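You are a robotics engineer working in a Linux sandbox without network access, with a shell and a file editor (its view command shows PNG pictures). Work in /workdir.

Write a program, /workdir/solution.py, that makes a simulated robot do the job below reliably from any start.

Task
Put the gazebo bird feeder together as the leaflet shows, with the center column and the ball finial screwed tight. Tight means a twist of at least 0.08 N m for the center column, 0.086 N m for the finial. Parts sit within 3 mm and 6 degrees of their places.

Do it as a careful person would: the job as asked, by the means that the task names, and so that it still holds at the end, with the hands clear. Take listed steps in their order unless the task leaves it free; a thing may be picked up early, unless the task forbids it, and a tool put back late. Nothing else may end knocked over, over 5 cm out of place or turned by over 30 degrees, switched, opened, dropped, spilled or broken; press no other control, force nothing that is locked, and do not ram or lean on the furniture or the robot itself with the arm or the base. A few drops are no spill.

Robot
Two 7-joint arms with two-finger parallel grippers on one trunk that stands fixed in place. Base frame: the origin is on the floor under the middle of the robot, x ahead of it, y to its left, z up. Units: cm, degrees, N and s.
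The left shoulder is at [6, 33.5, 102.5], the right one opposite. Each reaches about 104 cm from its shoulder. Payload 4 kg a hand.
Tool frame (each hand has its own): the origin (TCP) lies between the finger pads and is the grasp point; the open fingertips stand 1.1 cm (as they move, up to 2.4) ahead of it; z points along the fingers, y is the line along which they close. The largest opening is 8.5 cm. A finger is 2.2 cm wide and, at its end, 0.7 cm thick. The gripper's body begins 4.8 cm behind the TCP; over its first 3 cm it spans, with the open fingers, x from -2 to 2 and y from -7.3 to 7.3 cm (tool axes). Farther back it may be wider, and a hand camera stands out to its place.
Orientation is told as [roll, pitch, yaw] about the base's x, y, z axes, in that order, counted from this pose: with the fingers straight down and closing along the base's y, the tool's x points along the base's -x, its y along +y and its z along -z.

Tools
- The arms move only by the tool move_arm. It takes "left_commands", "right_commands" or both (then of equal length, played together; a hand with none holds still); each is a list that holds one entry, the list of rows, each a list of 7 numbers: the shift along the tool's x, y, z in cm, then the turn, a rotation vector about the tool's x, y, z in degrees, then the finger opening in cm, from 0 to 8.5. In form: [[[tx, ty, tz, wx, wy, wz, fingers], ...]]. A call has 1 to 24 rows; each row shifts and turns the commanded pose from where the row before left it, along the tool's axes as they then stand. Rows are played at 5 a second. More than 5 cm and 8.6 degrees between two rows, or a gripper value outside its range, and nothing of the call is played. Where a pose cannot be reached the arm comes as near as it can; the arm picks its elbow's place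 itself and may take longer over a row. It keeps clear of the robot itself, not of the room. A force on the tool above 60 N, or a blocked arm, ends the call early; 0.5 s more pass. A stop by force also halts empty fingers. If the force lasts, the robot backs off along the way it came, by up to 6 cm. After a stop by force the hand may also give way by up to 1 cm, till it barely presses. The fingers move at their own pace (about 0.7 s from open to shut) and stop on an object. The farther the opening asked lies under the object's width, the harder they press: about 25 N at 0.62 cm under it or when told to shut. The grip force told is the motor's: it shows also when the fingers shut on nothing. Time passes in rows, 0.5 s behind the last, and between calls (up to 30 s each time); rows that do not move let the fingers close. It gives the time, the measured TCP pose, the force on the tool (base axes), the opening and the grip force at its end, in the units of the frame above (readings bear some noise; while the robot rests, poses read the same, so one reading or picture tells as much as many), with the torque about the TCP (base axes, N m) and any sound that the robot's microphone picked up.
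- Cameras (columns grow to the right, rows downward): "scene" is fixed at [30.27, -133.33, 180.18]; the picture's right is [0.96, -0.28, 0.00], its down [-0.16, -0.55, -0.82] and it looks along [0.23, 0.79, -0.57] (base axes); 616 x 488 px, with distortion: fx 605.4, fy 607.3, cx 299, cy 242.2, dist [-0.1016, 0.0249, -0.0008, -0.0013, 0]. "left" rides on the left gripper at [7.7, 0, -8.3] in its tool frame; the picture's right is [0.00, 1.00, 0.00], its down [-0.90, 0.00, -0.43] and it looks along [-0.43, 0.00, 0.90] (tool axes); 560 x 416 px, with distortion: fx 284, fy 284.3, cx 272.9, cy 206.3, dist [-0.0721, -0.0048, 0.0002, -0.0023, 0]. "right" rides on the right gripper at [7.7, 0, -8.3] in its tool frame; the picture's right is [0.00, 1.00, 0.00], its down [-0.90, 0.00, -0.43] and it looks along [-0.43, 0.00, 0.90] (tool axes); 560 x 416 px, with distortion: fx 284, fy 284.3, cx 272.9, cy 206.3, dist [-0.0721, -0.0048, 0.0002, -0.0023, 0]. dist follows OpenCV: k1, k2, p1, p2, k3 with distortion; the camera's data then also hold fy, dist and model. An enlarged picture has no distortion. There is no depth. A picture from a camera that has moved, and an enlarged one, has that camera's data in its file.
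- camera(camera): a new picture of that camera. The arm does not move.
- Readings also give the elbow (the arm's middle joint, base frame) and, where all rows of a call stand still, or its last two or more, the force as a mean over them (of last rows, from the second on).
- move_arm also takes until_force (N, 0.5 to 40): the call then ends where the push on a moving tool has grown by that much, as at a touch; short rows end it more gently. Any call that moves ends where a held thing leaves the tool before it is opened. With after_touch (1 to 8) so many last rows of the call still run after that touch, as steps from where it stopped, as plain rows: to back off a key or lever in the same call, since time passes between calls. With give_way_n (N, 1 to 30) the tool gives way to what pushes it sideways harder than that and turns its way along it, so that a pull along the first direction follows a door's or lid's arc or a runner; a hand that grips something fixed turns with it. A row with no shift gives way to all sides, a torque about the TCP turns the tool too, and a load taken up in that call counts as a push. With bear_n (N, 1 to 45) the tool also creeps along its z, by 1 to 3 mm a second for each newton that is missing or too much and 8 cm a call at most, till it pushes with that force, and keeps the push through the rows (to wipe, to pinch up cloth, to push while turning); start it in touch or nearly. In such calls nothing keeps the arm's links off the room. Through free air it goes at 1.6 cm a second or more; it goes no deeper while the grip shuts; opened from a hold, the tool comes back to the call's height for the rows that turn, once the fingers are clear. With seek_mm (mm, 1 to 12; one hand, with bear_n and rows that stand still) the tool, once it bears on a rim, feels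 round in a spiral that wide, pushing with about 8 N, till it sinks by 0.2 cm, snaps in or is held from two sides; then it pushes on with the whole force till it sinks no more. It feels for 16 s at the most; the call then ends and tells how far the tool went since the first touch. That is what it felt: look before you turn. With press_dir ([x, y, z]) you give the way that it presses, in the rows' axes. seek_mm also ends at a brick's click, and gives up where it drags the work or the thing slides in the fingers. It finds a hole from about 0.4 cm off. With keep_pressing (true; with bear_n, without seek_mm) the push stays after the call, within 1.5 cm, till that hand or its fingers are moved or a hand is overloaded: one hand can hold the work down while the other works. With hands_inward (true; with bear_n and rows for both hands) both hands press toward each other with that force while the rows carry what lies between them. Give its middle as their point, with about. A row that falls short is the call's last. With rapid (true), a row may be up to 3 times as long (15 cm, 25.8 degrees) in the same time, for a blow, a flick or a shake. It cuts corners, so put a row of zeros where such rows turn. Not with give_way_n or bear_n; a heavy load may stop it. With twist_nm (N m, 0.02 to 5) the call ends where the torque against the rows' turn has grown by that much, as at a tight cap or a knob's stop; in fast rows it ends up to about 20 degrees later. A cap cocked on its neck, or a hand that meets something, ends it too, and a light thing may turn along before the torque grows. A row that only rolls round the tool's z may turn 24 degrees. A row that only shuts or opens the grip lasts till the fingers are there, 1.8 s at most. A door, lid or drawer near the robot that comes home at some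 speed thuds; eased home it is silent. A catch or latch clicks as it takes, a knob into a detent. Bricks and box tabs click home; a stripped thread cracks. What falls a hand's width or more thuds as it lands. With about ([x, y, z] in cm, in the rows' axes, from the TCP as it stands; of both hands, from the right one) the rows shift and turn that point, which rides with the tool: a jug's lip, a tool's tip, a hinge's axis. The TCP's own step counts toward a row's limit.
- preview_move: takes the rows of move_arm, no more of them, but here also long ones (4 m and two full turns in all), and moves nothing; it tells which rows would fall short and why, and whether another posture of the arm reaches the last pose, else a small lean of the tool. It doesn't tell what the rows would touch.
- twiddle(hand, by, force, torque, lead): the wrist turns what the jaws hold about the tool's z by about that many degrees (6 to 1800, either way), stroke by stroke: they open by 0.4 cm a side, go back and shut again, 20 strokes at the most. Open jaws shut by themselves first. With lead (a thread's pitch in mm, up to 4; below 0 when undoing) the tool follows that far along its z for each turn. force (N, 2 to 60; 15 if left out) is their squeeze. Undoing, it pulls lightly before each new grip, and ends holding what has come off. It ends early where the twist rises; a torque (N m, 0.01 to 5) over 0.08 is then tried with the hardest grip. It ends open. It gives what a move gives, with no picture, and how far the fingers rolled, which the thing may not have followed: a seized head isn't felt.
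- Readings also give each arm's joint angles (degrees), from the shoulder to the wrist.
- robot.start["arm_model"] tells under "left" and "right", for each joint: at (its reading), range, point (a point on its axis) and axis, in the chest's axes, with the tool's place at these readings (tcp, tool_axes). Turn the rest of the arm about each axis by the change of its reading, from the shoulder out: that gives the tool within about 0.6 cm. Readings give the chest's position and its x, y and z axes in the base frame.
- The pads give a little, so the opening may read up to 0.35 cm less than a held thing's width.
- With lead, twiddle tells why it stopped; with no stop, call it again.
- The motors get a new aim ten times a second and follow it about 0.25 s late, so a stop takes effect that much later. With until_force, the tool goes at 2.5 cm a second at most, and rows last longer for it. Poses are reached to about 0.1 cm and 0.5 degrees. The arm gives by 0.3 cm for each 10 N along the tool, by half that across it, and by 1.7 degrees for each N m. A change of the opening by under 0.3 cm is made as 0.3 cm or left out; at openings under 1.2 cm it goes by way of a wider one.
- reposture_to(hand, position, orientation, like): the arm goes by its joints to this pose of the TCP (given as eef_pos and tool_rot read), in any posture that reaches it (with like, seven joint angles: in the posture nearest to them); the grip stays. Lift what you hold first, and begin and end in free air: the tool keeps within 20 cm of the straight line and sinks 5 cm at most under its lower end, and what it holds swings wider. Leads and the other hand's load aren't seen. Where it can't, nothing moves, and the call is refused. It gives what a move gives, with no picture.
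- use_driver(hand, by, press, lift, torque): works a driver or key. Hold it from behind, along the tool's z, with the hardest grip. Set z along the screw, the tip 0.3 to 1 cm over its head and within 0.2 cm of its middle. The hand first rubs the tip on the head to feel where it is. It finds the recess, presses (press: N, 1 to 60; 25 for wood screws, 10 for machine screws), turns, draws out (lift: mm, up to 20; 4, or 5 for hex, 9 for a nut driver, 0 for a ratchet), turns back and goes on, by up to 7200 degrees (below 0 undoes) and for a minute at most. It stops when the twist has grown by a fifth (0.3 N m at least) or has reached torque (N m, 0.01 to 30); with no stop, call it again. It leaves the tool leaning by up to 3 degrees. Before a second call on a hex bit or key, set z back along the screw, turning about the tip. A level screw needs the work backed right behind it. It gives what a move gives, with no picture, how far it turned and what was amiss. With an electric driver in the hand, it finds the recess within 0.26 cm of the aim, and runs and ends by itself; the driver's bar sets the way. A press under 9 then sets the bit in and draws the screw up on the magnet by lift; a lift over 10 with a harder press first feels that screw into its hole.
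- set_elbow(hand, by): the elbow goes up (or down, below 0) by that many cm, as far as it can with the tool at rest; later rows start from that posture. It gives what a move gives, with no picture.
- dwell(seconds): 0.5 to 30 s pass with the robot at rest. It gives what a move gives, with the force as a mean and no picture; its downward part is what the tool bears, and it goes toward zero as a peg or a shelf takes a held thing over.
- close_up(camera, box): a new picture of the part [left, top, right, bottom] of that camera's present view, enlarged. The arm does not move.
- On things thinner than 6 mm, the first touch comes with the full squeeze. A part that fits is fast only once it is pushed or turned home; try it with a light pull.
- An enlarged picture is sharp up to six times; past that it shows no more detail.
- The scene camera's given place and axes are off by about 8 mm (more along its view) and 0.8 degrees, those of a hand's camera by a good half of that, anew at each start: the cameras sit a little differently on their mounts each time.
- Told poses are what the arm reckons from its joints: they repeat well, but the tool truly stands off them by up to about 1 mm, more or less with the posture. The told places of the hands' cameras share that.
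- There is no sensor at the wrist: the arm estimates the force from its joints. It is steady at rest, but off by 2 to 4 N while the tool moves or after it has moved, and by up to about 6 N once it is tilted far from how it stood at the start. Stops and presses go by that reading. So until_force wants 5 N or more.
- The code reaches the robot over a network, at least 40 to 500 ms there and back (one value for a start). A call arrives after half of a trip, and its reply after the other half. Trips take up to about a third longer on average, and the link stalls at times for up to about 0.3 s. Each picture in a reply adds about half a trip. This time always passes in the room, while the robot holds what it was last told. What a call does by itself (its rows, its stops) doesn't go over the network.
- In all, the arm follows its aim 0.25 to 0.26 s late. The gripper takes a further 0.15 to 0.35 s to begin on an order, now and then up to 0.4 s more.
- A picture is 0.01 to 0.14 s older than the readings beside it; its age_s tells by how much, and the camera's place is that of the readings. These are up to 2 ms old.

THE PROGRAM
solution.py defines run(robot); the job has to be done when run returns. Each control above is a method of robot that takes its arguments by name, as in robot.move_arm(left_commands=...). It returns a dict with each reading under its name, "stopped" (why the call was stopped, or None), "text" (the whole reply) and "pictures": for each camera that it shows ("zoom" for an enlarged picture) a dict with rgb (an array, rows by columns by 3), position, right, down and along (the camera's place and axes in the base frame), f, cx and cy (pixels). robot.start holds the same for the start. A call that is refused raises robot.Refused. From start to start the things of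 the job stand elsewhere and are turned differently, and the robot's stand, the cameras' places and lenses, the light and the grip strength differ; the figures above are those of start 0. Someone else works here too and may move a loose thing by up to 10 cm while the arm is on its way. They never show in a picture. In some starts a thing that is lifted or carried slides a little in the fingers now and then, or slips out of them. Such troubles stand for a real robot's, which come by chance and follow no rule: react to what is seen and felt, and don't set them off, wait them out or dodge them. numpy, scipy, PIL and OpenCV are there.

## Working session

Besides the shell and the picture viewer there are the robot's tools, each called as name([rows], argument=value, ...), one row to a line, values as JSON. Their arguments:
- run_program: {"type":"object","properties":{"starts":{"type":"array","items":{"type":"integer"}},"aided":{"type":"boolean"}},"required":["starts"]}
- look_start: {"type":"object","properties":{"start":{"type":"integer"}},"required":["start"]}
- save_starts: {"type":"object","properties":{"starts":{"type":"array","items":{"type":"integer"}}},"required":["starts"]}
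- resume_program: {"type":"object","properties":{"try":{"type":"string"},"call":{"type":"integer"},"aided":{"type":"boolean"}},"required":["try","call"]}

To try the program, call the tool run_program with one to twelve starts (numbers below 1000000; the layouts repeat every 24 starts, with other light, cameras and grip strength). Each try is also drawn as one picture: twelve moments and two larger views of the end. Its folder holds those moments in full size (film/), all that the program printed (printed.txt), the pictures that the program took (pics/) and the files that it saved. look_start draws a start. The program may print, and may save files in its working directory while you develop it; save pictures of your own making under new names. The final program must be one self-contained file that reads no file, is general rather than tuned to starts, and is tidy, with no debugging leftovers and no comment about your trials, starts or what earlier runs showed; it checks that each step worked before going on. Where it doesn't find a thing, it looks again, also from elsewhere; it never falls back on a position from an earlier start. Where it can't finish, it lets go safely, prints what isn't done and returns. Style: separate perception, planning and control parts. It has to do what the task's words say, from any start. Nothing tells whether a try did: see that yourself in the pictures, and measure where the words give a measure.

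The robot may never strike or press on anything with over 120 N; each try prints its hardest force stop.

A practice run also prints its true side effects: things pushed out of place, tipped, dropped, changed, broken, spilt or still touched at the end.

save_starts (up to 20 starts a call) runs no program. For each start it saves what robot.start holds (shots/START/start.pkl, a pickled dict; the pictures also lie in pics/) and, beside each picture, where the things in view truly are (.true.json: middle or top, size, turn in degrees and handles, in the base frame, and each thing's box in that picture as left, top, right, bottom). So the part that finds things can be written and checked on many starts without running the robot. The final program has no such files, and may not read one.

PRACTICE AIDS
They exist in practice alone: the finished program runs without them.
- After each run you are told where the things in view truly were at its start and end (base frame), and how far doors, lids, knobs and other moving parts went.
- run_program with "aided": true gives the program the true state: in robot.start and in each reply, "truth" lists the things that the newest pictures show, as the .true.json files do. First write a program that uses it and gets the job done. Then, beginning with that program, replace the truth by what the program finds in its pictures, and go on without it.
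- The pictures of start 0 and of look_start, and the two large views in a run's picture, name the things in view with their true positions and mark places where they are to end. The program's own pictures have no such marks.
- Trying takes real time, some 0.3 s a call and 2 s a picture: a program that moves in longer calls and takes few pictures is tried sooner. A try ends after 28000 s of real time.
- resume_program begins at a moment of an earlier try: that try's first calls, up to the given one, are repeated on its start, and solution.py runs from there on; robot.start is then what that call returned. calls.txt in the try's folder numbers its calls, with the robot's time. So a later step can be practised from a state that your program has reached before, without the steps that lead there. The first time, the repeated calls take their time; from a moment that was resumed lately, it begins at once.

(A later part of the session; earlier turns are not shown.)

```bash
cd /workdir && cat src/00_head.py src/10_kit.py src/30_planning.py
```

```text
"""Assembles the gazebo bird feeder: column, seed tube, railings, posts, eave ring, roof, finial.

The file has six parts: geometry, the kit's shapes, perception, planning, control, and the job.
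Lengths are in cm, angles in degrees, forces in N, all in the robot's base frame unless told otherwise.
"""
import contextlib
import copy
import functools
import itertools
from dataclasses import dataclass

import cv2
import numpy as np
from scipy.optimize import linear_sum_assignment
from scipy.sparse.csgraph import dijkstra
from scipy.spatial import ConvexHull
from scipy.spatial.transform import Rotation

# ======================================================================================================
# Geometry
# ======================================================================================================

X_AXIS, Y_AXIS, UP = np.eye(3)
FINGERS_DOWN = np.diag([1.0, -1.0, -1.0])
DICE = np.random.default_rng(0)


def length(v):
    return np.linalg.norm(v, axis=-1)


def unit(v):
    return v / np.maximum(length(v), 1e-12)[..., None]


def heading(degrees):
    """Level unit vector(s) at that angle from the x axis."""
    a = np.radians(degrees)
    return np.stack([np.cos(a), np.sin(a), np.zeros_like(a)], -1)


def bearing(v):
    return np.degrees(np.arctan2(v[..., 1], v[..., 0]))


def arccos(x):
    return np.degrees(np.arccos(np.clip(x, -1, 1)))


def wrap(angle, period=360.0):
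    return (angle + period / 2) % period - period / 2


def along(axis, amounts):
    return np.multiply.outer(amounts, axis)


def turn(rotvec):
    """Rotation matrices of rotation vectors given in degrees."""
    rotvec = np.array(rotvec, float)
    return Rotation.from_rotvec(rotvec.reshape(-1, 3), degrees=True).as_matrix().reshape(rotvec.shape + (3,))


def turn_of(matrix):
    return Rotation.from_matrix(np.array(matrix)).as_rotvec(degrees=True)


class Frame:
    """A rigid placement, or an array of them: origin p, and axes as the columns of R."""

    def __init__(self, p=(0, 0, 0), R=np.eye(3)):
        p, R = np.asarray(p, float), np.asarray(R, float)
        count = np.broadcast_shapes(p.shape[:-1], R.shape[:-2])
        self.p, self.R = np.broadcast_to(p, count + (3,)), np.broadcast_to(R, count + (3, 3))

    @staticmethod
    def upright(p, yaw=0.0):
        return Frame(p, turn(along(UP, yaw)))

    @staticmethod
    def step(six):
        """The placement reached by a shift and a rotation vector."""
        return Frame(six[..., :3], turn(six[..., 3:]))

    @staticmethod
    def join(frames):
        return Frame(np.concatenate([f.p.reshape(-1, 3) for f in frames]),
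                     np.concatenate([f.R.reshape(-1, 3, 3) for f in frames]))

    def __len__(self):
        return len(self.p)

    def __getitem__(self, index):
        return Frame(self.p[index], self.R[index])

    def __mul__(self, other):
        return Frame(self.p + (self.R @ other.p[..., None])[..., 0], self.R @ other.R)

    def inverse(self):
        return Frame(R=self.R.swapaxes(-1, -2)) * Frame(-self.p)

    def out(self, points):
        """Rows of points, given in this frame, in the outer frame."""
        return points @ self.R.swapaxes(-1, -2) + self.p[..., None, :]

    def into(self, points):
        return (points - self.p[..., None, :]) @ self.R

    def shifted(self, shift):
        return Frame(self.p + shift, self.R)

    def motion(self, six):
        """The motion of the outer frame's points that a step in this frame's axes makes."""
        return self * Frame.step(six) * self.inverse()

    @property
    def z(self):
        return self.R[..., 2]

    @property
    def yaw(self):
        return bearing(self.R[..., 0])


def spin(degrees):
    return Frame(R=turn(along(UP, degrees)))


def tool_frame(p, azimuth, tilt=0.0, roll=0.0):
    """Tool placement with the camera on the azimuth's side and the fingers tilted toward that side."""
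    return Frame(p, turn(along(UP, azimuth)) @ turn(along(X_AXIS, roll)) @ turn(along(-Y_AXIS, tilt)) @ FINGERS_DOWN)


class Shape:
    """A body made of convex pieces, with the edges and outlines that a camera can see of it."""

    EDGE_SPACING = 0.5

    def __init__(self):
        self.pieces = []
        self.corners = np.zeros((0, 3))
        self.creases = np.zeros((0, 2, 3))
        self.rounds = np.zeros((0, 3))
        self.balls = []

    def solid(self, corners):
        self.pieces.append(ConvexHull(corners))
        self.corners = np.vstack([self.corners, corners])
        return self

    def line(self, a, b):
        count = max(1, int(length(b - a) / self.EDGE_SPACING))
        points = a + along(b - a, (np.arange(count) + 0.5) / count)
        self.creases = np.vstack([self.creases, [(p, unit(b - a)) for p in points]])
        return self

    def loop(self, corners):
        for a, b in zip(corners, np.roll(corners, 1, 0)):
            self.line(a, b)
        return self

    def circle(self, centre, radius):
        angles = np.linspace(0, 360, max(8, int(2 * np.pi * radius / self.EDGE_SPACING)), endpoint=False)
        self.creases = np.vstack([self.creases, np.stack([centre + radius * heading(angles), heading(angles + 90)], 1)])
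        return self

    def prism(self, bottom, top):
        for a, b in zip(bottom, top):
            self.line(a, b)
        return self.loop(bottom).loop(top).solid(np.vstack([bottom, top]))

    def cone(self, r0, z0, r1, z1):
        count = max(2, int((z1 - z0) / self.EDGE_SPACING * 1.5))
        t = (np.arange(count) + 0.5) / count
        rounds = np.stack([r0 + (r1 - r0) * t, z0 + (z1 - z0) * t, np.full(count, (r1 - r0) / (z1 - z0))], 1)
        self.rounds = np.vstack([self.rounds, rounds])
        return self.solid(np.vstack([polygon(r0, z0, 12), polygon(r1, z1, 12)]))

    def ball(self, radius, z):
        self.balls.append((radius, z))
        latitudes = np.radians([-67, -22, 22, 67])
        return self.solid(np.vstack([polygon(radius * np.cos(a), z + radius * np.sin(a), 8) for a in latitudes]))

    def planes(self):
        """The pieces' face equations as one array: face, piece, coefficient."""
        faces = [np.unique(piece.equations.round(4), axis=0) for piece in self.pieces]
        most = max(map(len, faces))
        return np.stack([np.resize(f, (most, 4)) for f in faces], 1).astype(np.float32)

    def skin(self):
        """Points all over the surface, about 1 cm apart."""
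        points = [self.corners, self.creases[:, 0]]
        for piece in self.pieces:
            for triangle in piece.points[piece.simplices]:
                n = int(length(triangle - np.roll(triangle, 1, 0)).max() / 0.7) + 1
                shares = [(i, j, n - i - j) for i in range(n + 1) for j in range(n + 1 - i)]
                points.append(np.array(shares) / n @ triangle)
        points = np.vstack(points)
        return points[np.unique((points / 0.9).round(), axis=0, return_index=True)[1]]

    def over_faces(self, points):
        return self.planes[..., :3] @ points.reshape(-1, 3).T.astype(np.float32) + self.planes[..., 3:]

    def distance(self, points):
        """How far the points lie outside, at least; below 0 inside."""
        return self.over_faces(points).max(0).min(0).reshape(points.shape[:-1])

    def hides(self, eye, points, margin):
        """Whether the body, grown by the margin, lies between the eye and each point."""
        a, b = self.over_faces(points) - margin, self.over_faces(eye) - margin
        crossing = a / np.where(a == b, 1e-9, a - b)
        enter = np.where(a > 0, np.where(b > 0, 2, crossing), 0).max(0)
        leave = np.where(b > 0, crossing, 1).min(0)
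        return (enter < np.minimum(leave, 1)).any(0)

    def outline(self, eyes):
        """Points and directions of the edges, and of the round parts' outlines as each of the eyes sees them."""
        eyes = eyes.reshape(-1, 1, 3)
        points, tangents = ([np.broadcast_to(c, (len(eyes),) + c.shape)] for c in self.creases.swapaxes(0, 1))
        r, z, slope = self.rounds.T
        grazing = (r + slope * (eyes[..., 2] - z)) / np.maximum(length(eyes[..., :2]), 1e-6)
        for side in (1, -1):
            outward = heading(bearing(eyes) + side * arccos(grazing))
            points.append(outward * np.where(abs(grazing) < 1, r, 0)[..., None] + along(UP, z))
            tangents.append(unit(outward * slope[:, None] + UP))
        for radius, height in self.balls:
            sight = eyes - UP * height
            u = unit(np.cross(sight, (0.6, 0.64, 0.48)))
            ring = heading(np.arange(0, 360, 12.0))
            outward = ring[:, :1] * u + ring[:, 1:2] * np.cross(unit(sight), u)
            near = (radius / length(sight))[..., None]
            points.append(UP * height + radius * (near * unit(sight) + np.sqrt(1 - near ** 2) * outward))
            tangents.append(np.cross(unit(sight), outward))
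        return np.concatenate(points, 1), np.concatenate(tangents, 1)


def polygon(radius, z, sides=6):
    return radius * heading(np.arange(sides) * 360 / sides) + UP * z


def rectangle(x0, x1, y0, y1, z):
    return np.array([(x0, y0, z), (x1, y0, z), (x1, y1, z), (x0, y1, z)], float)


def box(x0, x1, y0, y1, z0, z1):
    return rectangle(x0, x1, y0, y1, z0), rectangle(x0, x1, y0, y1, z1)


# ======================================================================================================
# The kit's shapes. A part's origin is the middle of its foot; a hexagon has a corner on its x axis.
# ======================================================================================================

TABLE, TABLE_FRONT = 74.0, 48.0
SIX_WAYS = np.arange(0.0, 360.0, 60.0)
FLOOR = 1.2
POST_SEATS = Frame(polygon(7.2, FLOOR))
RAILING_SEATS = Frame.upright(6.235 * heading(SIX_WAYS + 30) + UP * FLOOR, SIX_WAYS + 120)


def base_shape():
    shape = Shape().prism(polygon(10, 0), polygon(10, FLOOR)).prism(polygon(9.4, FLOOR), polygon(9.4, 2.6))
    for hole, slot in zip(polygon(7.2, 2.6), RAILING_SEATS):
        shape.circle(hole, 0.85).loop(slot.out(rectangle(-2.36, 2.36, -0.51, 0.51, 2.6 - FLOOR)))
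    return shape.circle(UP * 2.6, 2.89)


def column_shape():
    shape = Shape().cone(0.8, 0, 0.8, 18.8).cone(0.8, 18.8, 0.5, 19.3).cone(0.3, 19.3, 0.3, 20.7)
    for z, radius in ((0, 0.8), (18.8, 0.8), (19.3, 0.5), (19.3, 0.3), (20.75, 0.23)):
        shape.circle(UP * z, radius)
    return shape


def tube_shape():
    return Shape().cone(2.8, 0, 2.8, 9.6).circle(UP * 0, 2.8).circle(UP * 9.6, 2.8).circle(UP * 9.6, 2.5)


def railing_shape():
    shape = Shape().prism(*box(-2.3, 2.3, -0.45, 0.45, 0, 5.4))
    for x, y in itertools.product((-1.7, -1.3, -0.7, -0.3, 0.3, 0.7, 1.3, 1.7), (-0.45, 0.45)):
        shape.line(np.array([x, y, 2.05]), np.array([x, y, 4.7]))
    return shape


def post_shape():
    shape = Shape().cone(0.8, 0, 0.8, 9.6).cone(0.45, 9.6, 0.45, 10.3).cone(0.45, 10.3, 0.2, 10.8)
    return shape.circle(UP * 0, 0.8).circle(UP * 9.6, 0.8)


def ring_shape():
    shape = Shape()
    rims = np.array([polygon(radius, z) for radius in (8.8, 5.6) for z in (0, 1.4)])
    for rim in rims:
        shape.loop(rim)
    for i, hole in enumerate(polygon(7.2, 1.4)):
        shape.solid(rims[:, [i - 1, i]].reshape(-1, 3)).circle(hole, 0.59)
    return shape


def roof_shape():
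    shape = Shape().prism(polygon(10.8, 1.1), polygon(2.2, 7.4)).prism(polygon(2.2, 7.4), polygon(2.2, 9.4))
    shape.solid(np.vstack([polygon(10.7, 0.8), polygon(10.7, 1.1)]))
    shape.solid(np.vstack([polygon(5.5, 0), polygon(5.5, 0.8)]))
    return shape.loop(polygon(1.0, 9.4))


def finial_shape():
    shape = Shape().cone(1.8, 0, 1.8, 0.4).cone(1.8, 0.4, 1.05, 1.35).cone(1.05, 1.35, 1.05, 1.8).ball(1.6, 3.1)
    return shape.circle(UP * 0, 1.8).circle(UP * 0.4, 1.8)


def leaflet_shape():
    """A board that stands on its long edge and leans back."""
    sheet = Frame(R=turn(Y_AXIS * -60)).out(np.vstack(box(0.2, 29.9, -21.05, 21.05, 0, -0.1)))
    return Shape().loop(sheet[:4]).solid(sheet)


def lying(height, dip=0.0):
    """Placement over the table of a part on its side, with its top end dipping by that angle."""
    return Frame(UP * height, turn(X_AXIS * (90 + dip)))


@dataclass(eq=False)
class Kind:
    """A sort of thing: its looks, the turn about z that leaves it alike (0: any), and the ways it can rest."""
    name: str
    shape: Shape
    colour: str
    period: float
    rests: tuple = (Frame(),)
    contents: tuple = ()


BASE = Kind("base", base_shape(), "white", 60)
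COLUMN = Kind("center column", column_shape(), "brown", 0, (lying(0.8), Frame()))
TUBE = Kind("seed tube", tube_shape(), "glass", 0, (Frame(), lying(2.8)))
RAILING_ON_END = Frame((-2.7, 0, 2.3), turn(Y_AXIS * 90))
RAILING = Kind("railing", railing_shape(), "green", 180, (lying(0.45), Frame(), RAILING_ON_END))
POST = Kind("post", post_shape(), "white", 0, (lying(0.8), Frame()))
RING = Kind("eave ring", ring_shape(), "white", 60)
ROOF = Kind("roof", roof_shape(), "wood", 60)
FINIAL = Kind("finial", finial_shape(), "white", 0, (lying(1.83, 4.2), Frame()))
LEAFLET = Kind("leaflet", leaflet_shape(), "white", 360)
RAILING_RACK = Kind("railing rack", Shape().prism(*box(-9.7, 9.7, -4.1, 4.1, 0, 2.35)), "wood", 180, contents=tuple(
    (RAILING, Frame((x, y, 0.6))) for x in (-6.2, 0, 6.2) for y in (-2.2, 2.2)))
POST_RACK = Kind("post rack", Shape().prism(*box(-11.2, 6.85, -4.3, 4.3, 0, 2.3)), "wood", 360, contents=(
    (COLUMN, Frame((-8.95, 2.1, 0.6))), *((POST, Frame((x, y, 0.6))) for x in (-4.4, 0, 4.4) for y in (-2.1, 2.1))))


def centred(kind, rest):
    """The resting placement, shifted so that the thing's middle lies over the origin."""
    return rest.shifted(-rest.out(kind.shape.skin).mean(0) * (1, 1, 0))


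def rest_yaws(kind, rest, step):
    """The turns on the table in which a thing resting so looks different. The leaflet faces its reader."""
    if kind is LEAFLET:
        return np.arange(-45, 46, step)
    return np.arange(0, max(kind.period, 1) if rest.z[2] > 0.9 else 360, step)


def headroom(shape, frames):
    return frames.out(shape.corners)[..., 2].min(-1) - TABLE


def grounded(shape, frame):
    """The placement, put on the table if it is just over or under it."""
    gap = headroom(shape, frame)
    return frame.shifted(UP * -gap * (gap < 0.3))


def fingertip(opening):
    """How far the fingertips stand ahead of the TCP."""
    return np.interp(opening, (0, 3, 5.6, 8.5), (2.4, 2.3, 1.95, 1.1))


@functools.cache
def hand_kind(opening):
    """The gripper with its camera and the wrist, in the tool frame."""
    tip, gap = fingertip(opening), opening / 2
    shape = Shape().cone(4.6, -36, 4.6, -20).cone(4.0, -20, 3.8, -9.7)
    shape.solid(np.vstack([rectangle(-1.6, 1.6, -1.7, 1.7, -4.8), rectangle(-1.6, 1.6, -5, 5, -9.7)]))
    blocks = [(-5.5, -3, -1.7, 1.7, -11.7, -7.8), (6.3, 10.1, -1.7, 1.7, -11.3, -7.8), (3, 7, -1, 1, -12.2, -9.5),
              (3.6, 8.7, -4.7, 4.7, -17, -13.3)]
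    linkage = np.array([(1.2, gap, tip - 3.6), (1.2, gap + 1.35, tip - 3.6), (1.4, gap + 3.05, tip - 4.4),
< truncated lines 388-731 >
... among the later things, or None.

    Where one stopover does not do, this is the transfer to the first of two.
    """
    plans, onward = [], []
    for frames in free_places(part, things + later) if at_hand(part, things) else ():
        for second in filter(None, (plan_transfer([Thing(part.kind, frame)], [goal], rise, later) for frame in frames)):
            onward.append(second)
            first = plan_transfer([part], [second.part.frame], LIFT, things)
            if first:
                first.cost += second.cost + unsteadiness(part.kind, first.goal)
                plans.append(first)
        if any(plan.cost < 5 + 4 * toppled(part) for plan in plans):
            break
    if plans or stages == 1:
        return min(plans, key=lambda plan: plan.cost, default=None)
    stopovers = [second.part.frame for second in sorted(onward, key=lambda plan: plan.cost)[:4]]
    return next(filter(None, (plan_aside(part, frame, LIFT, things, later, 1) for frame in stopovers)), None)


def plan_put_down(side, tool, part, grasp, things):
    """A free place on the table for the part as it sits in the hand, or None."""
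    places = itertools.chain.from_iterable(free_places(part, things))
    return next((frame for frame in sorted(places, key=lambda frame: unsteadiness(part.kind, frame))
                 if plan_place(side, tool, part, grasp, frame, LIFT, things) is not None), None)


def best_stroke(costs):
    """Of costs by turn, 15 degrees apart: the cost, first turn and sweep of the best run of turns to screw through.

    A quarter turn is best: what crept along the pads in one stroke is brought back to the middle by the next grip.
    """
    worst, runs = costs, []
    for count in range(1, 7):
        worst = np.maximum(worst, np.roll(costs, count, -1))
        runs.append(worst + 30 / count - 5)
    runs = np.stack(runs, -1).reshape(costs.shape[:-1] + (-1,))
    first, count = np.divmod(runs.argmin(-1), 6)
    return runs.min(-1), first, 15.0 * (count + 1)


def plan_strokes(part, things):
    """The arm, grasp, first tool placement and clockwise sweep to screw the upright part down with, or None."""
    holds, points = Holds(part), skins(t for t in things if t is not part)
    costs, first, sweep = best_stroke(hold_costs(holds, Frame(part.frame.p), 0, points))
    s, g = best = np.unravel_index(costs.argmin(), costs.shape)
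    if np.isfinite(costs[best]):
        return list(SIDES)[s], holds.grasps[g], holds.tools[g, first[best]], sweep[best]
    return None


def site_costs(sites, base, steps, things):
    """For each place of the base, how awkward the steps would be there."""
    total, built, waiting = np.zeros(len(sites)), list(base.family), [t for t in things if t not in base.family]
    for step in steps:
        holds, points = Holds(Thing(step.kind, step.seat)), skins(built)
        tools = step.seat * holds.tools
        snug = np.array([crowding(grasp, base.frame * t, step.entry, points) for grasp, t in zip(holds.grasps, tools)])
        fixed = np.array([snug, snug])
        if step.kind is not FINIAL:
            part = next(t for t in waiting if t.kind is step.kind)
            waiting.remove(part)
            fixed += 0 if toppled(part) else pick_costs(part, waiting).min(2, keepdims=True)
        best = np.full(len(sites), 12.0)
        for side, costs in zip(SIDES, fixed):
            fair = costs < fixed.min() + 4
            if fair.any():
                reaching = reach_cost(side, sites[:, None] * tools[fair], step.entry)
                best = np.minimum(best, (reaching + costs[fair]).min(1))
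        total += best ** 2
        if step.turns:
            strokes = [best_stroke(reach_cost(side, sites[:, None, None] * tools, 0))[0].min(1) for side in SIDES]
            total += 3 * np.minimum(np.min(strokes, 0), 12) ** 2
        if step.kind is RAILING:
            tall = skins(waiting)
            tall = tall[tall[:, 2] > TABLE + 8]
            total += np.minimum(penalty(length((sites.p[:, None] - tall)[..., :2]).min(1), 17, 13), 12)
        built.append(Thing(step.kind, base.frame * step.seat))
    return total


def plan_site(base, steps, things):
    """How to shift the base to where the steps are easiest and it hems no part in, or None if it stands well enough."""
    others = [t for t in things if t not in base.family]
    points = skins(others)
    shifts = np.mgrid[-24:7:2, -24:25:2, 0:1].reshape(3, -1).T
    spots = base.frame.p + shifts
    spots = spots[(spots[:, 0] > points[:, 0].min() + 11) & (length((spots[:, None] - points)[..., :2]).min(1) > 10)]
    turns = np.arange(-85, 86, 10) if base.riders else np.arange(-25, 26, 10)
    sites = Frame.join([base.frame, Frame.upright(spots[:, None], base.frame.yaw + turns)])
    sites = sites[np.r_[True, clearance(BASE.shape, sites[1:], points) > 1.8]]
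    costs = site_costs(sites, base, steps, things) + np.r_[0, 12 + 0.5 * length(sites.p[1:] - base.frame.p)]
    handle = base.riders[0] if base.riders else base
    holds, seat = Holds(handle), base.frame.inverse() * handle.frame
    grip_costs = pick_costs(handle, others + base.family, 0)
    elbow_room = min(1.2, clearance(BASE.shape, sites[:1], points)[0] - 0.1)
    fallen = [t for t in others if toppled(t) and t.kind is not FINIAL]
    singles = [t for t in others if (t.kind in (TUBE, FINIAL) or t in fallen) and at_hand(t, others)]
    parts = [t for t in others if t.kind is steps[0].kind and t not in fallen and at_hand(t, others)]
    open_sites = (i for i in np.argsort(costs)
                  if clearance(BASE.shape, between(base.frame, sites[i], 12), points).min() > elbow_room)
    for i in itertools.islice(open_sites, 120):
        later = others + [Thing(t.kind, sites[i] * base.frame.inverse() * t.frame) for t in base.family]
        if not all(at_hand(t, later) for t in singles) or parts and not plan_step(steps[:1], sites[i], later, parts):
            continue
        if i == 0:
            break
        shift_costs = grip_costs + hold_costs(holds, sites[i] * seat, 0, points)
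        s, g, a = best = np.unravel_index(shift_costs.argmin(), shift_costs.shape)
        if np.isfinite(shift_costs[best]):
            hold = seat * holds.tools[g, a]
            return Transfer(list(SIDES)[s], base, holds.grasps[g], base.frame * hold, sites[i] * hold, sites[i], 0)
    return None


def between(start, goal, shares):
    """Placements on the straight way: at these shares of it, or so many evenly spaced."""
    shares = np.arange(1, shares + 1) / shares if np.isscalar(shares) else shares
    return Frame(start.p + along(goal.p - start.p, shares), turn(along(turn_of(goal.R @ start.R.T), shares)) @ start.R)


def effort(start, goal):
    """The length of a move, with 2 degrees counted as 1 cm."""
    return np.hypot(length(goal.p - start.p), arccos(((start.R * goal.R).sum((-1, -2)) - 1) / 2) / 2)


def waypoints(side, ends, count, ahead):
    """Tool placements drawn by chance: a little inward of the ends, over the way between them, and in easy postures."""
    end = ends[DICE.integers(2, size=count)]
    close = Frame(end.p + 6 * unit(shoulder(side) - end.p) + DICE.normal(0, 4, (count, 3)),
                  turn(DICE.normal(0, (8, 8, 25), (count, 3))) @ end.R)
    shifts = DICE.uniform((-14, -12, 0), (2, 12, 24), (2 * count, 3)) + X_AXIS * ahead
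    over = between(*ends, DICE.uniform(0, 1, 2 * count)).shifted(shifts)
    azimuths = bearing(over.p[count:] - shoulder(side)) + DICE.uniform(-110, 110, count)
    easy = tool_frame(over.p[count:], azimuths, DICE.uniform(0, 50, count))
    return Frame.join([close, over[:count], easy])


def cheapest_path(nodes, toll):
    """The corners of the cheapest way from the first node to the second. Legs are asked for their toll only at need."""
    costs, checked = effort(nodes[:, None], nodes[None]) + 6, set()
    for _ in range(600):
        distances, previous = dijkstra(costs, indices=1, return_predecessors=True)
        if np.isinf(distances[0]):
            break
        path = [0]
        while path[-1] != 1:
            path.append(previous[path[-1]])
        leg = next((leg for leg in zip(path, path[1:]) if leg not in checked), None)
        if leg is None:
            return nodes[path[1:]]
        checked.add(leg)
        costs[leg] = costs[leg[::-1]] = costs[leg] + toll(nodes[leg[0]], nodes[leg[1]])
    return None


def inland(shape, frames):
    return frames.out(shape.corners)[..., 0].mean(-1) - TABLE_FRONT


def peril(shape, frames):
    """How bad a fall from each of these placements would be: the worse, the higher and nearer to the table's edge."""
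    height, inside = np.maximum([headroom(shape, frames), inland(shape, frames)], 0)
    return 8 * np.exp(-inside / (2 + 0.8 * height)) + height / 6


class Trip:
    """A hand's way from the start to the goal, on which neither it nor its load, if it has one, touches anything.

    A strict way, which is tried first, has the full clearance and keeps the load over the table.
    """

    def __init__(self, side, start, goal, hand, load, things, other_limbs):
        self.side, self.points, self.other_limbs = side, skins(things), other_limbs
        self.loads = [(load.kind.shape, start.inverse() * load.frame)] if load else []
        self.bodies = [(hand, Frame())] + self.loads
        self.ends, self.strict = Frame.join([start, goal]), True
        self.room_at_ends, self.strained_ends = self.room(self.ends), strain(side, self.ends) > 2

    def room(self, tools):
        gaps = [np.minimum(clearance(shape, tools * frame, self.points), headroom(shape, tools * frame))
                for shape, frame in self.bodies]
        return np.min(gaps + [arm_gap(self.side, tools, self.other_limbs)], 0)

    def in_bounds(self, tools):
        excused = (self.strained_ends & (effort(tools[:, None], self.ends) < 8)).any(1)
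        allowed = np.isfinite(strain(self.side, tools)) | excused & (posture(self.side, tools)[1] < 73.2)
        for shape, frame in self.loads if self.strict else ():
            allowed &= inland(shape, tools * frame) > min(6, *inland(shape, self.ends * frame)) - 1.5
        return allowed

    def roomy(self, tools):
        widening = self.room_at_ends - 0.35 + 0.15 * np.maximum(effort(tools[:, None], self.ends) - 4, 0)
        return self.room(tools) > np.minimum(TRAVEL_CLEARANCE * (1 if self.strict else 0.5), widening.min(1))

    def toll(self, start, goal):
        """What a straight leg strains the arm; infinite where it cannot be gone."""
        tools = between(start, goal, int(effort(start, goal) / 1.5) + 2)
        passable = self.in_bounds(tools).all() and self.roomy(tools).all()
        return np.minimum(strain(self.side, tools), 3).sum() if passable else np.inf

    def fare(self, start, goal):
        """The length of straight legs, weighted by the load's peril on them."""
        perils = [peril(shape, end * frame) for shape, frame in self.loads for end in (start, goal)]
        return effort(start, goal) * (1 + sum(perils) / 2)

    def safer(self, route):
        """The route with more corners, moved to where they keep the load low and well over the table."""
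        corners = [self.ends[0]]
        for corner in route:
            corners.extend(between(corners[-1], corner, int(effort(corners[-1], corner) / 16) + 1))
        for i in list(range(1, len(corners) - 1)) * 4:
            before, corner, after = corners[i - 1:i + 2]
            trials = corner.shifted(DICE.normal(0, 4, (40, 3)))
            trials = Frame.join([corner, trials[self.in_bounds(trials) & (self.room(trials) > TRAVEL_CLEARANCE + 0.5)]])
            fares = self.fare(before, trials) + self.fare(trials, after)
            prices = {j: fares[j] + self.toll(before, trials[j]) + self.toll(trials[j], after)
                      for j in np.unique([0, *np.argsort(fares)[:6:2]])}
            corners[i] = trials[min(prices, key=prices.get)]
        return corners[1:]

    def plan(self):
        """The corners of the way, or None."""
        nodes = Frame.join([self.ends * STAND_OFF] + [self.ends.shifted(UP * rise) for rise in (4, 8, 13, 19, 26)])
        for count, strict in ((12, True), (40, True), (70, True), (40, False), (70, False)):
            self.strict = strict
            nodes = Frame.join([nodes, waypoints(self.side, self.ends, count, 10 if self.loads and strict else 0)])
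            route = cheapest_path(Frame.join([self.ends, nodes[self.in_bounds(nodes) & self.roomy(nodes)]]), self.toll)
            if route is not None:
                return self.safer(route) if self.loads else route
        return None


def watching(target, azimuth, pitch, distance):
    """Tool placement whose camera, slung under the hand, looks at the target from that side."""
    tool = tool_frame(target, azimuth, 25.45 - pitch)
    return tool * Frame(-CAMERA_ON_TOOL.p - distance * CAMERA_ON_TOOL.z)


def parked(side):
    """Where an idle hand waits, out of the other's way and with the table in view."""
    return tool_frame((50, 38 * SIDES[side], 110), 115 * SIDES[side], -25)


def plan_tour(side, part, eyes, things, other_limbs):
    """Placements, higher than the part could stand, from which that hand sees it from other sides than those eyes."""
    target, hand = part.middle, hand_kind(8.5).shape
    azimuths, pitches, distances = np.mgrid[0:360:20, -45:61:15, 26:47:10].reshape(3, -1)
    tools = watching(target, azimuths, pitches, distances[:, None])
    ahead, tallest = tools.out(hand.corners)[..., 0].max(1), np.ptp(part.kind.shape.skin, axis=0).max()
    tools = tools[(strain(side, tools) < 1) & (arm_gap(side, tools, other_limbs) > 8) & (ahead > 40)
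                  & (headroom(hand, tools) > tallest + 7)]
    tools = tools[clearance(hand, tools, skins(things), 6.0) > 5]
    sights, taken, tour = (tools * CAMERA_ON_TOOL).p - target, [UP] + [unit(eye - target) for eye in eyes], []
    for _ in range(min(len(tools), 3)):
        tour.append(np.argmax(arccos(unit(sights) @ np.transpose(taken)).min(1) / length(sights)))
        taken.append(unit(sights[tour[-1]]))
    return tools[tour]


def plan_lookout(side, tool, part, things, other_limbs):
    """A placement, a straight and roomy way off, from which that hand sees clearly more of the part, or None."""
    points, skin = skins(things), part.skin

    def roomy(way):
        return (strain(side, way).max() < 2.5 and arm_gap(side, way, other_limbs).min() > 8
                and clearance(hand_kind(8.5).shape, way, points, 6.0).min() > 5)

    azimuths, pitches = np.mgrid[70:171:20, 45:76:15].reshape(2, -1)
    lookouts = watching(part.middle, SIDES[side] * azimuths, pitches, 45)
    tools = Frame.join([tool] + [lookout for lookout in lookouts if roomy(between(tool, lookout, 6))])
    seen = [in_sight(eye, skin, [t for t in things if t is not part]).mean() for eye in (tools * CAMERA_ON_TOOL).p]
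    return tools[int(np.argmax(seen))] if seen[0] < 0.6 * max(seen) else None
```

```bash
cd /workdir && sed -n 120,181p src/10_kit.py && sed -n 1,315p src/30_planning.py
```

```text
    gap = headroom(shape, frame)
    return frame.shifted(UP * -gap * (gap < 0.3))


def fingertip(opening):
    """How far the fingertips stand ahead of the TCP."""
    return np.interp(opening, (0, 3, 5.6, 8.5), (2.4, 2.3, 1.95, 1.1))


@functools.cache
def hand_kind(opening):
    """The gripper with its camera and the wrist, in the tool frame."""
    tip, gap = fingertip(opening), opening / 2
    shape = Shape().cone(4.6, -36, 4.6, -20).cone(4.0, -20, 3.8, -9.7)
    shape.solid(np.vstack([rectangle(-1.6, 1.6, -1.7, 1.7, -4.8), rectangle(-1.6, 1.6, -5, 5, -9.7)]))
    blocks = [(-5.5, -3, -1.7, 1.7, -11.7, -7.8), (6.3, 10.1, -1.7, 1.7, -11.3, -7.8), (3, 7, -1, 1, -12.2, -9.5),
              (3.6, 8.7, -4.7, 4.7, -17, -13.3)]
    linkage = np.array([(1.2, gap, tip - 3.6), (1.2, gap + 1.35, tip - 3.6), (1.4, gap + 3.05, tip - 4.4),
                        (1.5, 6.5 + 0.16 * gap, tip - 9), (1.5, 6, tip - 10.3), (1.95, 0.7 * gap + 1, tip - 5.6),
                        (1.95, 1, -8.5)])
    for side in (1, -1):
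        blocks += [(-1.1, 1.1, side * gap, side * (gap + 0.75), tip - 0.6, tip),
                   (-1.1, 1.1, side * gap, side * (gap + 1.35), tip - 3.6, tip - 0.6)]
        shape.solid(np.vstack([linkage * (1, side, 1), linkage * (-1, side, 1)]))
    for block in blocks:
        shape.solid(np.vstack(box(*block)))
    return Kind("hand", shape, "black", 360)


class Thing:
    """A thing in the room. Those that sit in it are its riders and move with it."""

    def __init__(self, kind, frame):
        self.kind, self.frame = kind, frame
        self.riders = [Thing(content, frame * seat) for content, seat in kind.contents]

    @property
    def family(self):
        return [self] + self.riders

    @property
    def skin(self):
        return self.frame.out(self.kind.shape.skin)

    @property
    def middle(self):
        skin = self.skin
        return (skin.min(0) + skin.max(0)) / 2

    def move(self, motion):
        motion = Frame(motion.p, turn(turn_of(motion.R)))  # keeps rounding errors from building up
        for thing in self.family:
            thing.frame = motion * thing.frame

    def move_to(self, frame):
        self.move(frame * self.frame.inverse())


def families(things):
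    return [member for thing in things for member in thing.family]


# ======================================================================================================
# Planning: which arm takes a part how, where the base should stand, and by which way a hand travels
# ======================================================================================================

SIDES = {"left": 1, "right": -1}
UPPER_ARM, FOREARM, WRIST_TO_TCP = 42.08, 31.43, 30.95
CAMERA_ON_TOOL = Frame((7.7, 0, -8.3), np.array([(0, 1, 0), (-0.903, 0, -0.43), (-0.43, 0, 0.903)]).T)
STAND_OFF = Frame(UP * -7.0)
LIFT = 3.5
TRAVEL_CLEARANCE = 2.0
ARM_THICKNESS = 13.0


@dataclass
class Grasp:
    """The tool's placement on a part, the part's width there, and the opening to come and go with."""
    tool: Frame
    width: float
    opening: float
    cost: float


def pinches(point, azimuth, tilts, width, play, below=9.0, beyond=9.0, stance=Frame(), risk=0.0):
    """Grasps about a point of a part in that stance, with the fingertips at most that far below and beyond it."""
    grasps = []
    for tilt, flip in itertools.product(tilts, (0, 180)):
        cos, sin, _ = np.maximum(abs(heading(tilt)), 1e-6)
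        overlap = min(1.85, (below - 1.1 * sin) / cos, (beyond - 1.1 * cos) / sin)
        tool = tool_frame(point, azimuth, tilt) * Frame.upright(UP * (overlap - fingertip(width)), flip)
        grasps.append(Grasp(stance.inverse() * tool, width, round(width + play, 1), risk + tilt / 100 + flip / 600))
    return grasps


def crosswise(heights, azimuth, width, play, beyond, stance=Frame()):
    """Grasps across a part on its side, at these distances from its foot."""
    return [grasp for z in heights
            for grasp in pinches(UP * z, azimuth, range(60, 121, 15), width, play, beyond=beyond, stance=stance)]


ANY_TILT, REACHING_TILTS = range(0, 76, 15), (15, 30, 37, 45, 52, 60)
GRASPS = {
    BASE: [grasp for way in (0, 180)
           for grasp in pinches((0, 5.45, 2.0), way, (0, *REACHING_TILTS), 5.6, 1.2, below=0.6)],
    COLUMN: pinches((0, 0, 17.4), 0, ANY_TILT, 1.6, 1.6),
    TUBE: pinches((0, 0, 8.0), 0, (45, 55, 65, 75, 90), 5.6, 2.0),
    RAILING: pinches((-1.25, 0, 4.6), 0, (33, 40, 47), 0.9, 0.7, below=1.5),
    POST: pinches((0, 0, 8.6), 0, ANY_TILT, 1.6, 1.4),
    RING: [grasp for way, x in ((0, 0), (0, -1.1), (180, 0), (180, 1.1))
           for grasp in pinches((x, 6.235, 0.9), way, REACHING_TILTS, 2.77, 1.1, below=0.7)],
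    ROOF: pinches((0, 0, 8.7), 0, (0, *REACHING_TILTS), 3.81, 1.6, below=1.15),
    FINIAL: pinches((0, 0, 3.1), 0, ANY_TILT, 3.2, 1.6, below=1.9),
}
RESCUE_GRASPS = {
    COLUMN: crosswise((3, 6, 9, 12, 15, 17.4), 0, 1.6, 1.2, 0.6),
    TUBE: crosswise((2, 4.8, 7.6), 0, 5.6, 1.4, 1.5),
    RAILING: crosswise((1.1, 2.7, 4.3), 90, 4.6, 0.9, 0.3)
    + crosswise((1.1, 2.3, 3.5), 90, 5.4, 0.9, 0.3, RAILING_ON_END)
    + pinches((0, 0, 4.6), 0, (0, 20), 0.9, 1.0, below=1.0)
    + [grasp for stance, top in ((RAILING_ON_END, 3.8), (Frame(UP * 5.4, FINGERS_DOWN), 4.6)) for way in (0, 180)
       for grasp in pinches(UP * top - 1.2 * heading(way), way, (0, 25, 50, 75), 0.9, 1.0, 1.2, 1.2, stance)],
    POST: crosswise((1, 3.5, 6, 8.4), 0, 1.6, 1.1, 0.6) + pinches((0, 0, 1), 0, (135, 160, 180), 1.6, 1.2),
    FINIAL: pinches((0, 0, 3.1), 0, range(30, 136, 15), 3.2, 1.4, beyond=1.35)
    + pinches((0, 0, 3.1), 0, (75, 90, 105), 3.2, 1.4, beyond=0.8, risk=2)
    + pinches((0, 0, 0.3), 0, (145, 155), 3.6, 1.4, beyond=1.45, risk=3)
    + pinches((0, -2.35, 1.8), 0, (0,), 4.7, 1.2, below=0.75, stance=lying(1.8), risk=2),
}


@dataclass
class Step:
    """A part's seat in the base's frame.

    The part comes straight down from entry and first meets its mate at engage. If it has a thread, it comes to
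    rest that much too high, about so many turns take it down, and it is tight at that twist, in N m.
    """
    kind: Kind
    seat: Frame
    entry: float
    engage: float
    thread: float = 0.0
    turns: float = 0.0
    twist: float = 0.0


STEPS = [Step(COLUMN, Frame(UP * FLOOR), 3.5, 1.2, thread=0.5, turns=3.5, twist=0.08),
         Step(TUBE, Frame(UP * FLOOR), 22.5, 1.4),
         *(Step(RAILING, seat, 6.5, 1.4) for seat in RAILING_SEATS),
         *(Step(POST, seat, 7.2, 1.4) for seat in POST_SEATS),
         Step(RING, Frame(UP * (FLOOR + 9.6)), 13.1, 1.2),
         Step(ROOF, Frame(UP * (FLOOR + 10.2)), 12.5, 0.9),
         Step(FINIAL, Frame(UP * (FLOOR + 19.5)), 3.4, 1.3, thread=0.6, turns=6.5, twist=0.086)]


def shoulder(side):
    return np.array([6.0, 33.0 * SIDES[side], 102.5])


def corner_angle(a, b, opposite):
    """The angle between the sides a and b of a triangle."""
    return arccos((a ** 2 + b ** 2 - opposite ** 2) / (2 * a * b))


def posture(side, tools):
    """The joint angles that reach the tool placements with the elbow up, and how far the wrist is from the shoulder."""
    wrist = tools.p - WRIST_TO_TCP * tools.z - shoulder(side)
    stretch, swing = length(wrist), bearing(wrist)
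    rise = arccos(wrist[..., 2] / stretch) - corner_angle(UPPER_ARM, stretch, FOREARM)
    bend = 180 - corner_angle(UPPER_ARM, FOREARM, stretch)
    pitch, hinge = heading(rise + bend), heading(swing + 90)
    forearm = heading(swing) * pitch[..., 1:2] + UP * pitch[..., :1]
    hand = np.stack([np.cross(hinge, forearm), hinge, forearm], -2) @ tools.R
    sign = SIDES[side]
    return np.stack([-sign * swing, rise, 0 * rise, bend, sign * bearing(hand[..., 2]), arccos(hand[..., 2, 2]),
                     -sign * bearing(hand[..., 2, :])], -1), stretch


def reached_by(side, joints):
    """The tool placement at these joint angles."""
    frame = Frame(shoulder(side))
    twists, bends = SIDES[side] * joints[::2] * (-1, 1, 1, 1), joints[1::2]
    for twist, bend, link in zip(twists, bends, (UPPER_ARM, FOREARM, WRIST_TO_TCP)):
        frame = frame * spin(twist) * Frame(R=turn(Y_AXIS * bend)) * Frame(UP * link)
    return frame * spin(twists[3] + 180)


def limbs(side, tools, elbows=None):
    """Points along the arm's middle line, and its camera. Unless told otherwise, the elbow is up."""
    if elbows is None:
        joints = posture(side, tools)[0]
        swing, lean = heading(-SIDES[side] * joints[..., 0]), heading(joints[..., 1])
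        elbows = shoulder(side) + UPPER_ARM * (swing * lean[..., 1:2] + UP * lean[..., :1])
    chain = [shoulder(side), elbows, tools.p - WRIST_TO_TCP * tools.z, tools.p, (tools * CAMERA_ON_TOOL).p]
    return np.concatenate([np.linspace(a, b, 7, axis=-2) for a, b in zip(chain, chain[1:])], -2)


def arm_gap(side, tools, other_limbs):
    """For each tool placement, the room between this arm and the other."""
    return length(limbs(side, tools)[..., None, :] - other_limbs).min((-1, -2)) - ARM_THICKNESS


def penalty(value, easy, limit):
    """Nothing up to easy, then growing to 3 at the limit, and infinite past it."""
    share = np.maximum((value - easy) / (limit - easy), 0)
    return np.where(share > 1, np.inf, 3 * share ** 2)


def strain(side, tools):
    """How awkward the tool placements are for that arm: near full stretch, a straight wrist or a joint's end."""
    joints, stretch = posture(side, tools)
    twist, bend, roll = np.moveaxis(abs(joints[..., 4:]), -1, 0)
    return (penalty(stretch, 62, 71.8) + penalty(stretch, 40, 30) + penalty(twist, 80, 145)
            + penalty(bend, 45, 18) + penalty(bend, 100, 114) + penalty(roll, 110, 162))


def skins(things):
    return np.vstack([thing.skin for thing in things] + [np.zeros((0, 3))])


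def near(points, centre, radius):
    return points[length(points - centre) < radius]


def clearance(shape, frames, points, enough=3.0):
    """For each placement of the shape, its distance from the nearest of the points."""
    low, high = shape.corners.min(0) - enough, shape.corners.max(0) + enough
    gaps = np.full(len(frames), enough)
    for i, frame in enumerate(frames):
        local = frame.into(points)
        local = local[((local > low) & (local < high)).all(1)]
        if len(local):
            gaps[i] = min(enough, shape.distance(local).min())
    return gaps


def toppled(part):
    return part.frame.z[2] < 0.95


class Holds:
    """The grasps that suit these parts of one kind, and their tool placements for each turn that leaves it alike."""

    def __init__(self, *parts):
        kind = parts[0].kind
        self.grasps = GRASPS[kind] + (RESCUE_GRASPS.get(kind, []) if any(map(toppled, parts)) else [])
        turns = spin(np.arange(0, 360, kind.period or 15))
        self.tools = turns[None] * Frame.join([grasp.tool for grasp in self.grasps])[:, None]


def reach_cost(side, tools, rise):
    """How awkward it is to come to each tool placement and rise from it, with the other hand parked."""
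    wrist_across = -SIDES[side] * (tools.p - WRIST_TO_TCP * tools.z)[..., 1]
    return (np.maximum.reduce([strain(side, t) for t in (tools, tools * STAND_OFF, tools.shifted(UP * rise))])
            + penalty(wrist_across, 14, 28))


def crowding(grasp, tools, rise, points):
    """How near the hand comes to the points as it closes in on each placement and rises from it."""
    open_hand, shut_hand = hand_kind(grasp.opening).shape, hand_kind(round(grasp.width, 1)).shape
    gaps = np.where(headroom(shut_hand, tools) > 0.1, 3.0, 0.0)
    stations = [(open_hand, tools * Frame(STAND_OFF.p * share)) for share in (0, 0.3, 0.6, 1)]
    stations += [(shut_hand, tools.shifted(UP * height)) for height in np.arange(rise, 0, -3)]
    for shape, frames in stations:
        clear = gaps > 0.15
        gaps[clear] = np.minimum(gaps[clear], clearance(shape, frames[clear], points, 1.5))
    return penalty(gaps, 1.5, 0.15)


def hold_costs(holds, frame, rise, points):
    """What it costs to take or leave a part that is placed so: by arm, grasp and turn."""
    tools = frame * holds.tools
    costs = np.array([reach_cost(side, tools, rise) for side in SIDES]) + penalty(abs(tools.R[..., 2, 1]), 0.1, 0.9)
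    for g, grasp in enumerate(holds.grasps):
        reached = np.isfinite(costs[:, g]).any(0)
        if reached.any():
            costs[:, g, reached] += crowding(grasp, tools[g][reached], rise, points) + grasp.cost / 2
    return costs


def pick_costs(part, things, rise=LIFT, holds=None):
    frame = grounded(part.kind.shape, part.frame)
    return hold_costs(holds or Holds(part), frame, rise, skins(t for t in things if t is not part))


def at_hand(part, things):
    return np.isfinite(pick_costs(part, things)).any()


@dataclass
class Transfer:
    side: str
    part: Thing
    grasp: Grasp
    pick: Frame
    place: Frame
    goal: Frame
    cost: float


def plan_transfer(parts, goals, rise, things):
    """The best way to bring one of the parts to the first goal that leaves handy parts for the other goals, or None."""
    holds, points, plans = Holds(*parts), skins(t for t in things if [t] != parts), []
    picking = [(part, part.frame * holds.tools, pick_costs(part, things, holds=holds)) for part in parts]
    for goal in goals:
        places, place_costs = goal * holds.tools, hold_costs(holds, goal, rise, points)
        for part, picks, costs in picking:
            turning = arccos((np.einsum("gaij,gbij->gab", picks.R, places.R) - 1) / 2)
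            costs = costs[..., None] + place_costs[:, :, None] + turning / 200
            s, g, a, b = best = np.unravel_index(costs.argmin(), costs.shape)
            plans.append(Transfer(list(SIDES)[s], part, holds.grasps[g], picks[g, a], places[g, b], goal, costs[best]))
    costs = np.reshape([plan.cost for plan in plans], (len(goals), -1))
    plan = plans[linear_sum_assignment(np.minimum(costs, [[100]] + [[15]] * len(goals[1:])) ** 2)[1][0]]
    return plan if np.isfinite(plan.cost) else None


def plan_step(steps, site, things, parts):
    """The transfer for the first of the steps, with the base at that site, or None."""
    goals = [site * step.seat for step in steps if step.kind is steps[0].kind]
    return plan_transfer(parts, goals, steps[0].entry, things)


def plan_place(side, tool, part, grasp, goal, rise, things):
    """The tool placement that sets a part, as it now sits in the hand, on the goal, or None."""
    relative, period = (goal.inverse() * part.frame).R, part.kind.period
    yaw = bearing(np.array([relative[0, 0] + relative[1, 1], relative[1, 0] - relative[0, 1]]))
    turns = wrap(np.arange(0, 360, period or 15))
    tools = goal * spin(turns + (round(yaw / period) * period if period else yaw)) * (part.frame.inverse() * tool)
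    points = skins(t for t in things if t is not part)
    poised = length((tools.p[0] - tool.p)[:2]) < 4 and posture(side, tools[0])[1] < 72.3
    if poised and clearance(hand_kind(grasp.opening).shape, tools[:1], points)[0] > -0.15:
        return tools[0]
    costs = reach_cost(side, tools, rise) + crowding(grasp, tools, rise, points) + abs(turns) / 200
    return tools[costs.argmin()] if np.isfinite(costs.min()) else None


def free_places(part, things):
    """For one roomy spot on the table after another, the ways in which the part could rest there."""
    points = skins(t for t in things if t is not part)
    spots = WORK_AREA[abs(WORK_AREA[:, 1]) < abs(points[:, 1]).max()]
    far = np.min([length((spots - shoulder(side))[:, :2]) for side in SIDES], 0)
    room = length((spots[:, None] - points[::4])[..., :2]).min(1)
    inside = spots[:, 0] - points[:, 0].min() - 2
    options = []
    for rest in part.kind.rests:
        ways = spin(rest_yaws(part.kind, rest, 45)) * centred(part.kind, rest)
        size = max(length(ways[0].out(part.kind.shape.skin)[:, :2]).max(), 3)
        merits = np.minimum(room, size + 8) - 0.03 * length(spots - part.frame.p) - 0.5 * np.maximum(far - 66, 0)
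        options.append((ways, np.where(inside > size, merits, -np.inf)))
    for _ in range(7):
        frames = Frame.join([ways.shifted(spots[merits.argmax()]) for ways, merits in options])
        yield frames[clearance(part.kind.shape, frames, points) > 2]
        for _, merits in options:
            merits[length(spots - spots[merits.argmax()]) < 9] = -np.inf


def unsteadiness(kind, frame):
    return 0 if (frame.z[2] > 0.9) == (kind not in (COLUMN, RAILING, POST)) else 3


def plan_aside(part, goal, rise, things, later, stages=2):
    """A transfer of the part to a free spot from which it can go to the goal among the later things, or None.

    Where one stopover does not do, this is the transfer to the first of two.
    """
    plans, onward = [], []
    for frames in free_places(part, things + later) if at_hand(part, things) else ():
        for second in filter(None, (plan_transfer([Thing(part.kind, frame)], [goal], rise, later) for frame in frames)):
            onward.append(second)
            first = plan_transfer([part], [second.part.frame], LIFT, things)
            if first:
                first.cost += second.cost + unsteadiness(part.kind, first.goal)
                plans.append(first)
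        if any(plan.cost < 5 + 4 * toppled(part) for plan in plans):
            break
    if plans or stages == 1:
        return min(plans, key=lambda plan: plan.cost, default=None)
```

```bash
cd /workdir && ls runs/045_start41 | head -50; tail -40 runs/045_start41/log.txt | cut -c1-220
```

```text
calls.txt
film
film.png
log.txt
pics
printed.txt
s0036.pkl
s0076.pkl
s0097.pkl
s0234.pkl
s0245.pkl
s0342.pkl
s0356.pkl
s0385.pkl
s0410.pkl
s0435.pkl
s0461.pkl
s0485.pkl
solution.py
v0018.pkl
v0020.pkl
v0022.pkl
v0028.pkl
v0030.pkl
v0032.pkl
v0042.pkl
v0053.pkl
v0054.pkl
v0067.pkl
v0082.pkl
v0091.pkl
v0092.pkl
v0106.pkl
v0107.pkl
v0145.pkl
v0146.pkl
v0167.pkl
v0168.pkl
v0189.pkl
v0190.pkl
v0211.pkl
v0212.pkl
v0233.pkl
v0234.pkl
v0239.pkl
v0254.pkl
v0256.pkl
v0258.pkl
v0265.pkl
v0267.pkl
# take_stock | call 485 real 1074
  confirm leaflet [90.75  1.68 74.24] yaw -4.9 lean [-0. -0.] 0.99/399 
  confirm base [68.5   4.32 73.96] yaw 38.8 lean [ 0. -0.] 0.83/3752 ERR [-0.    0.02 -0.04] yaw 0.8 truetilt 0
  confirm roof [88.28 37.35 73.94] yaw 42.6 lean [-0. -0.] 0.77/492 ERR [-0.32  0.15 -0.06] yaw 0.6 truetilt 0
  confirm railing rack [ 56.33 -13.41  74.06] yaw 92.1 lean [0. 0.] 0.62/2720 
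  confirm post rack [56.67 22.2  74.02] yaw -77.0 lean [ 0. -0.] 0.73/1535 
  confirm eave ring [ 76.8  -25.56  74.03] yaw 40.3 lean [-0.  0.] 0.89/1273 ERR [0.1  0.14 0.03] yaw 0.3 truetilt 0
  confirm seed tube [88.79  0.27 76.63] yaw -3.9 lean [ -3.9 -57.2] 0.57/595 ERR [ 0.16  0.08 -0.17] yaw 0.0 truetilt 90
  confirm finial [ 57.31 -35.74  75.77] yaw 135.4 lean [40.1 40.7] 0.70/169 
# fit_part seed tube | call 485 real 1075
# set_aside seed tube [88.79  0.27 76.63] yaw -3.9 lean [ -3.9 -57.2] | call 485 real 1076
# make_room | call 485 real 1077
# set_aside seed tube [88.79  0.27 76.63] yaw -3.9 lean [ -3.9 -57.2] | call 485 real 1083
!!! MISHAP no hand can bring the seed tube to its seat | call 485
Traceback (most recent call last):
  File "solution.py", line 2181, in run
    else: job.run()
          ~~~~~~~^^
  File "solution.py", line 2079, in run
    self.assemble()
    ~~~~~~~~~~~~~^^
  File "solution.py", line 2062, in assemble
    self.persist(self.fit_part)
    ~~~~~~~~~~~~^^^^^^^^^^^^^^^
  File "solution.py", line 2054, in persist
    return action()
  File "solution.py", line 2140, in g
    out=f(self,*a,**k)
  File "solution.py", line 2019, in fit_part
    arm = self.fetch(self.plan_fetch(), step.entry)
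                     ~~~~~~~~~~~~~~~^^
  File "solution.py", line 2008, in plan_fetch
    raise Mishap(f"no hand can bring the {self.step.kind.name} to its seat")
          ~~~~~~^^^^^^^^^^^^^^^^^^^^^^^^^^^^^^^^^^^^^^^^^^^^^^^^^^^^^^^^^^^^
  File "solution.py", line 2149, in mi
    if DEV[k]>6: raise RuntimeError('dev abort')
                 ^^^^^^^^^^^^^^^^^^^^^^^^^^^^^^^
RuntimeError: dev abort

end real 1084
```

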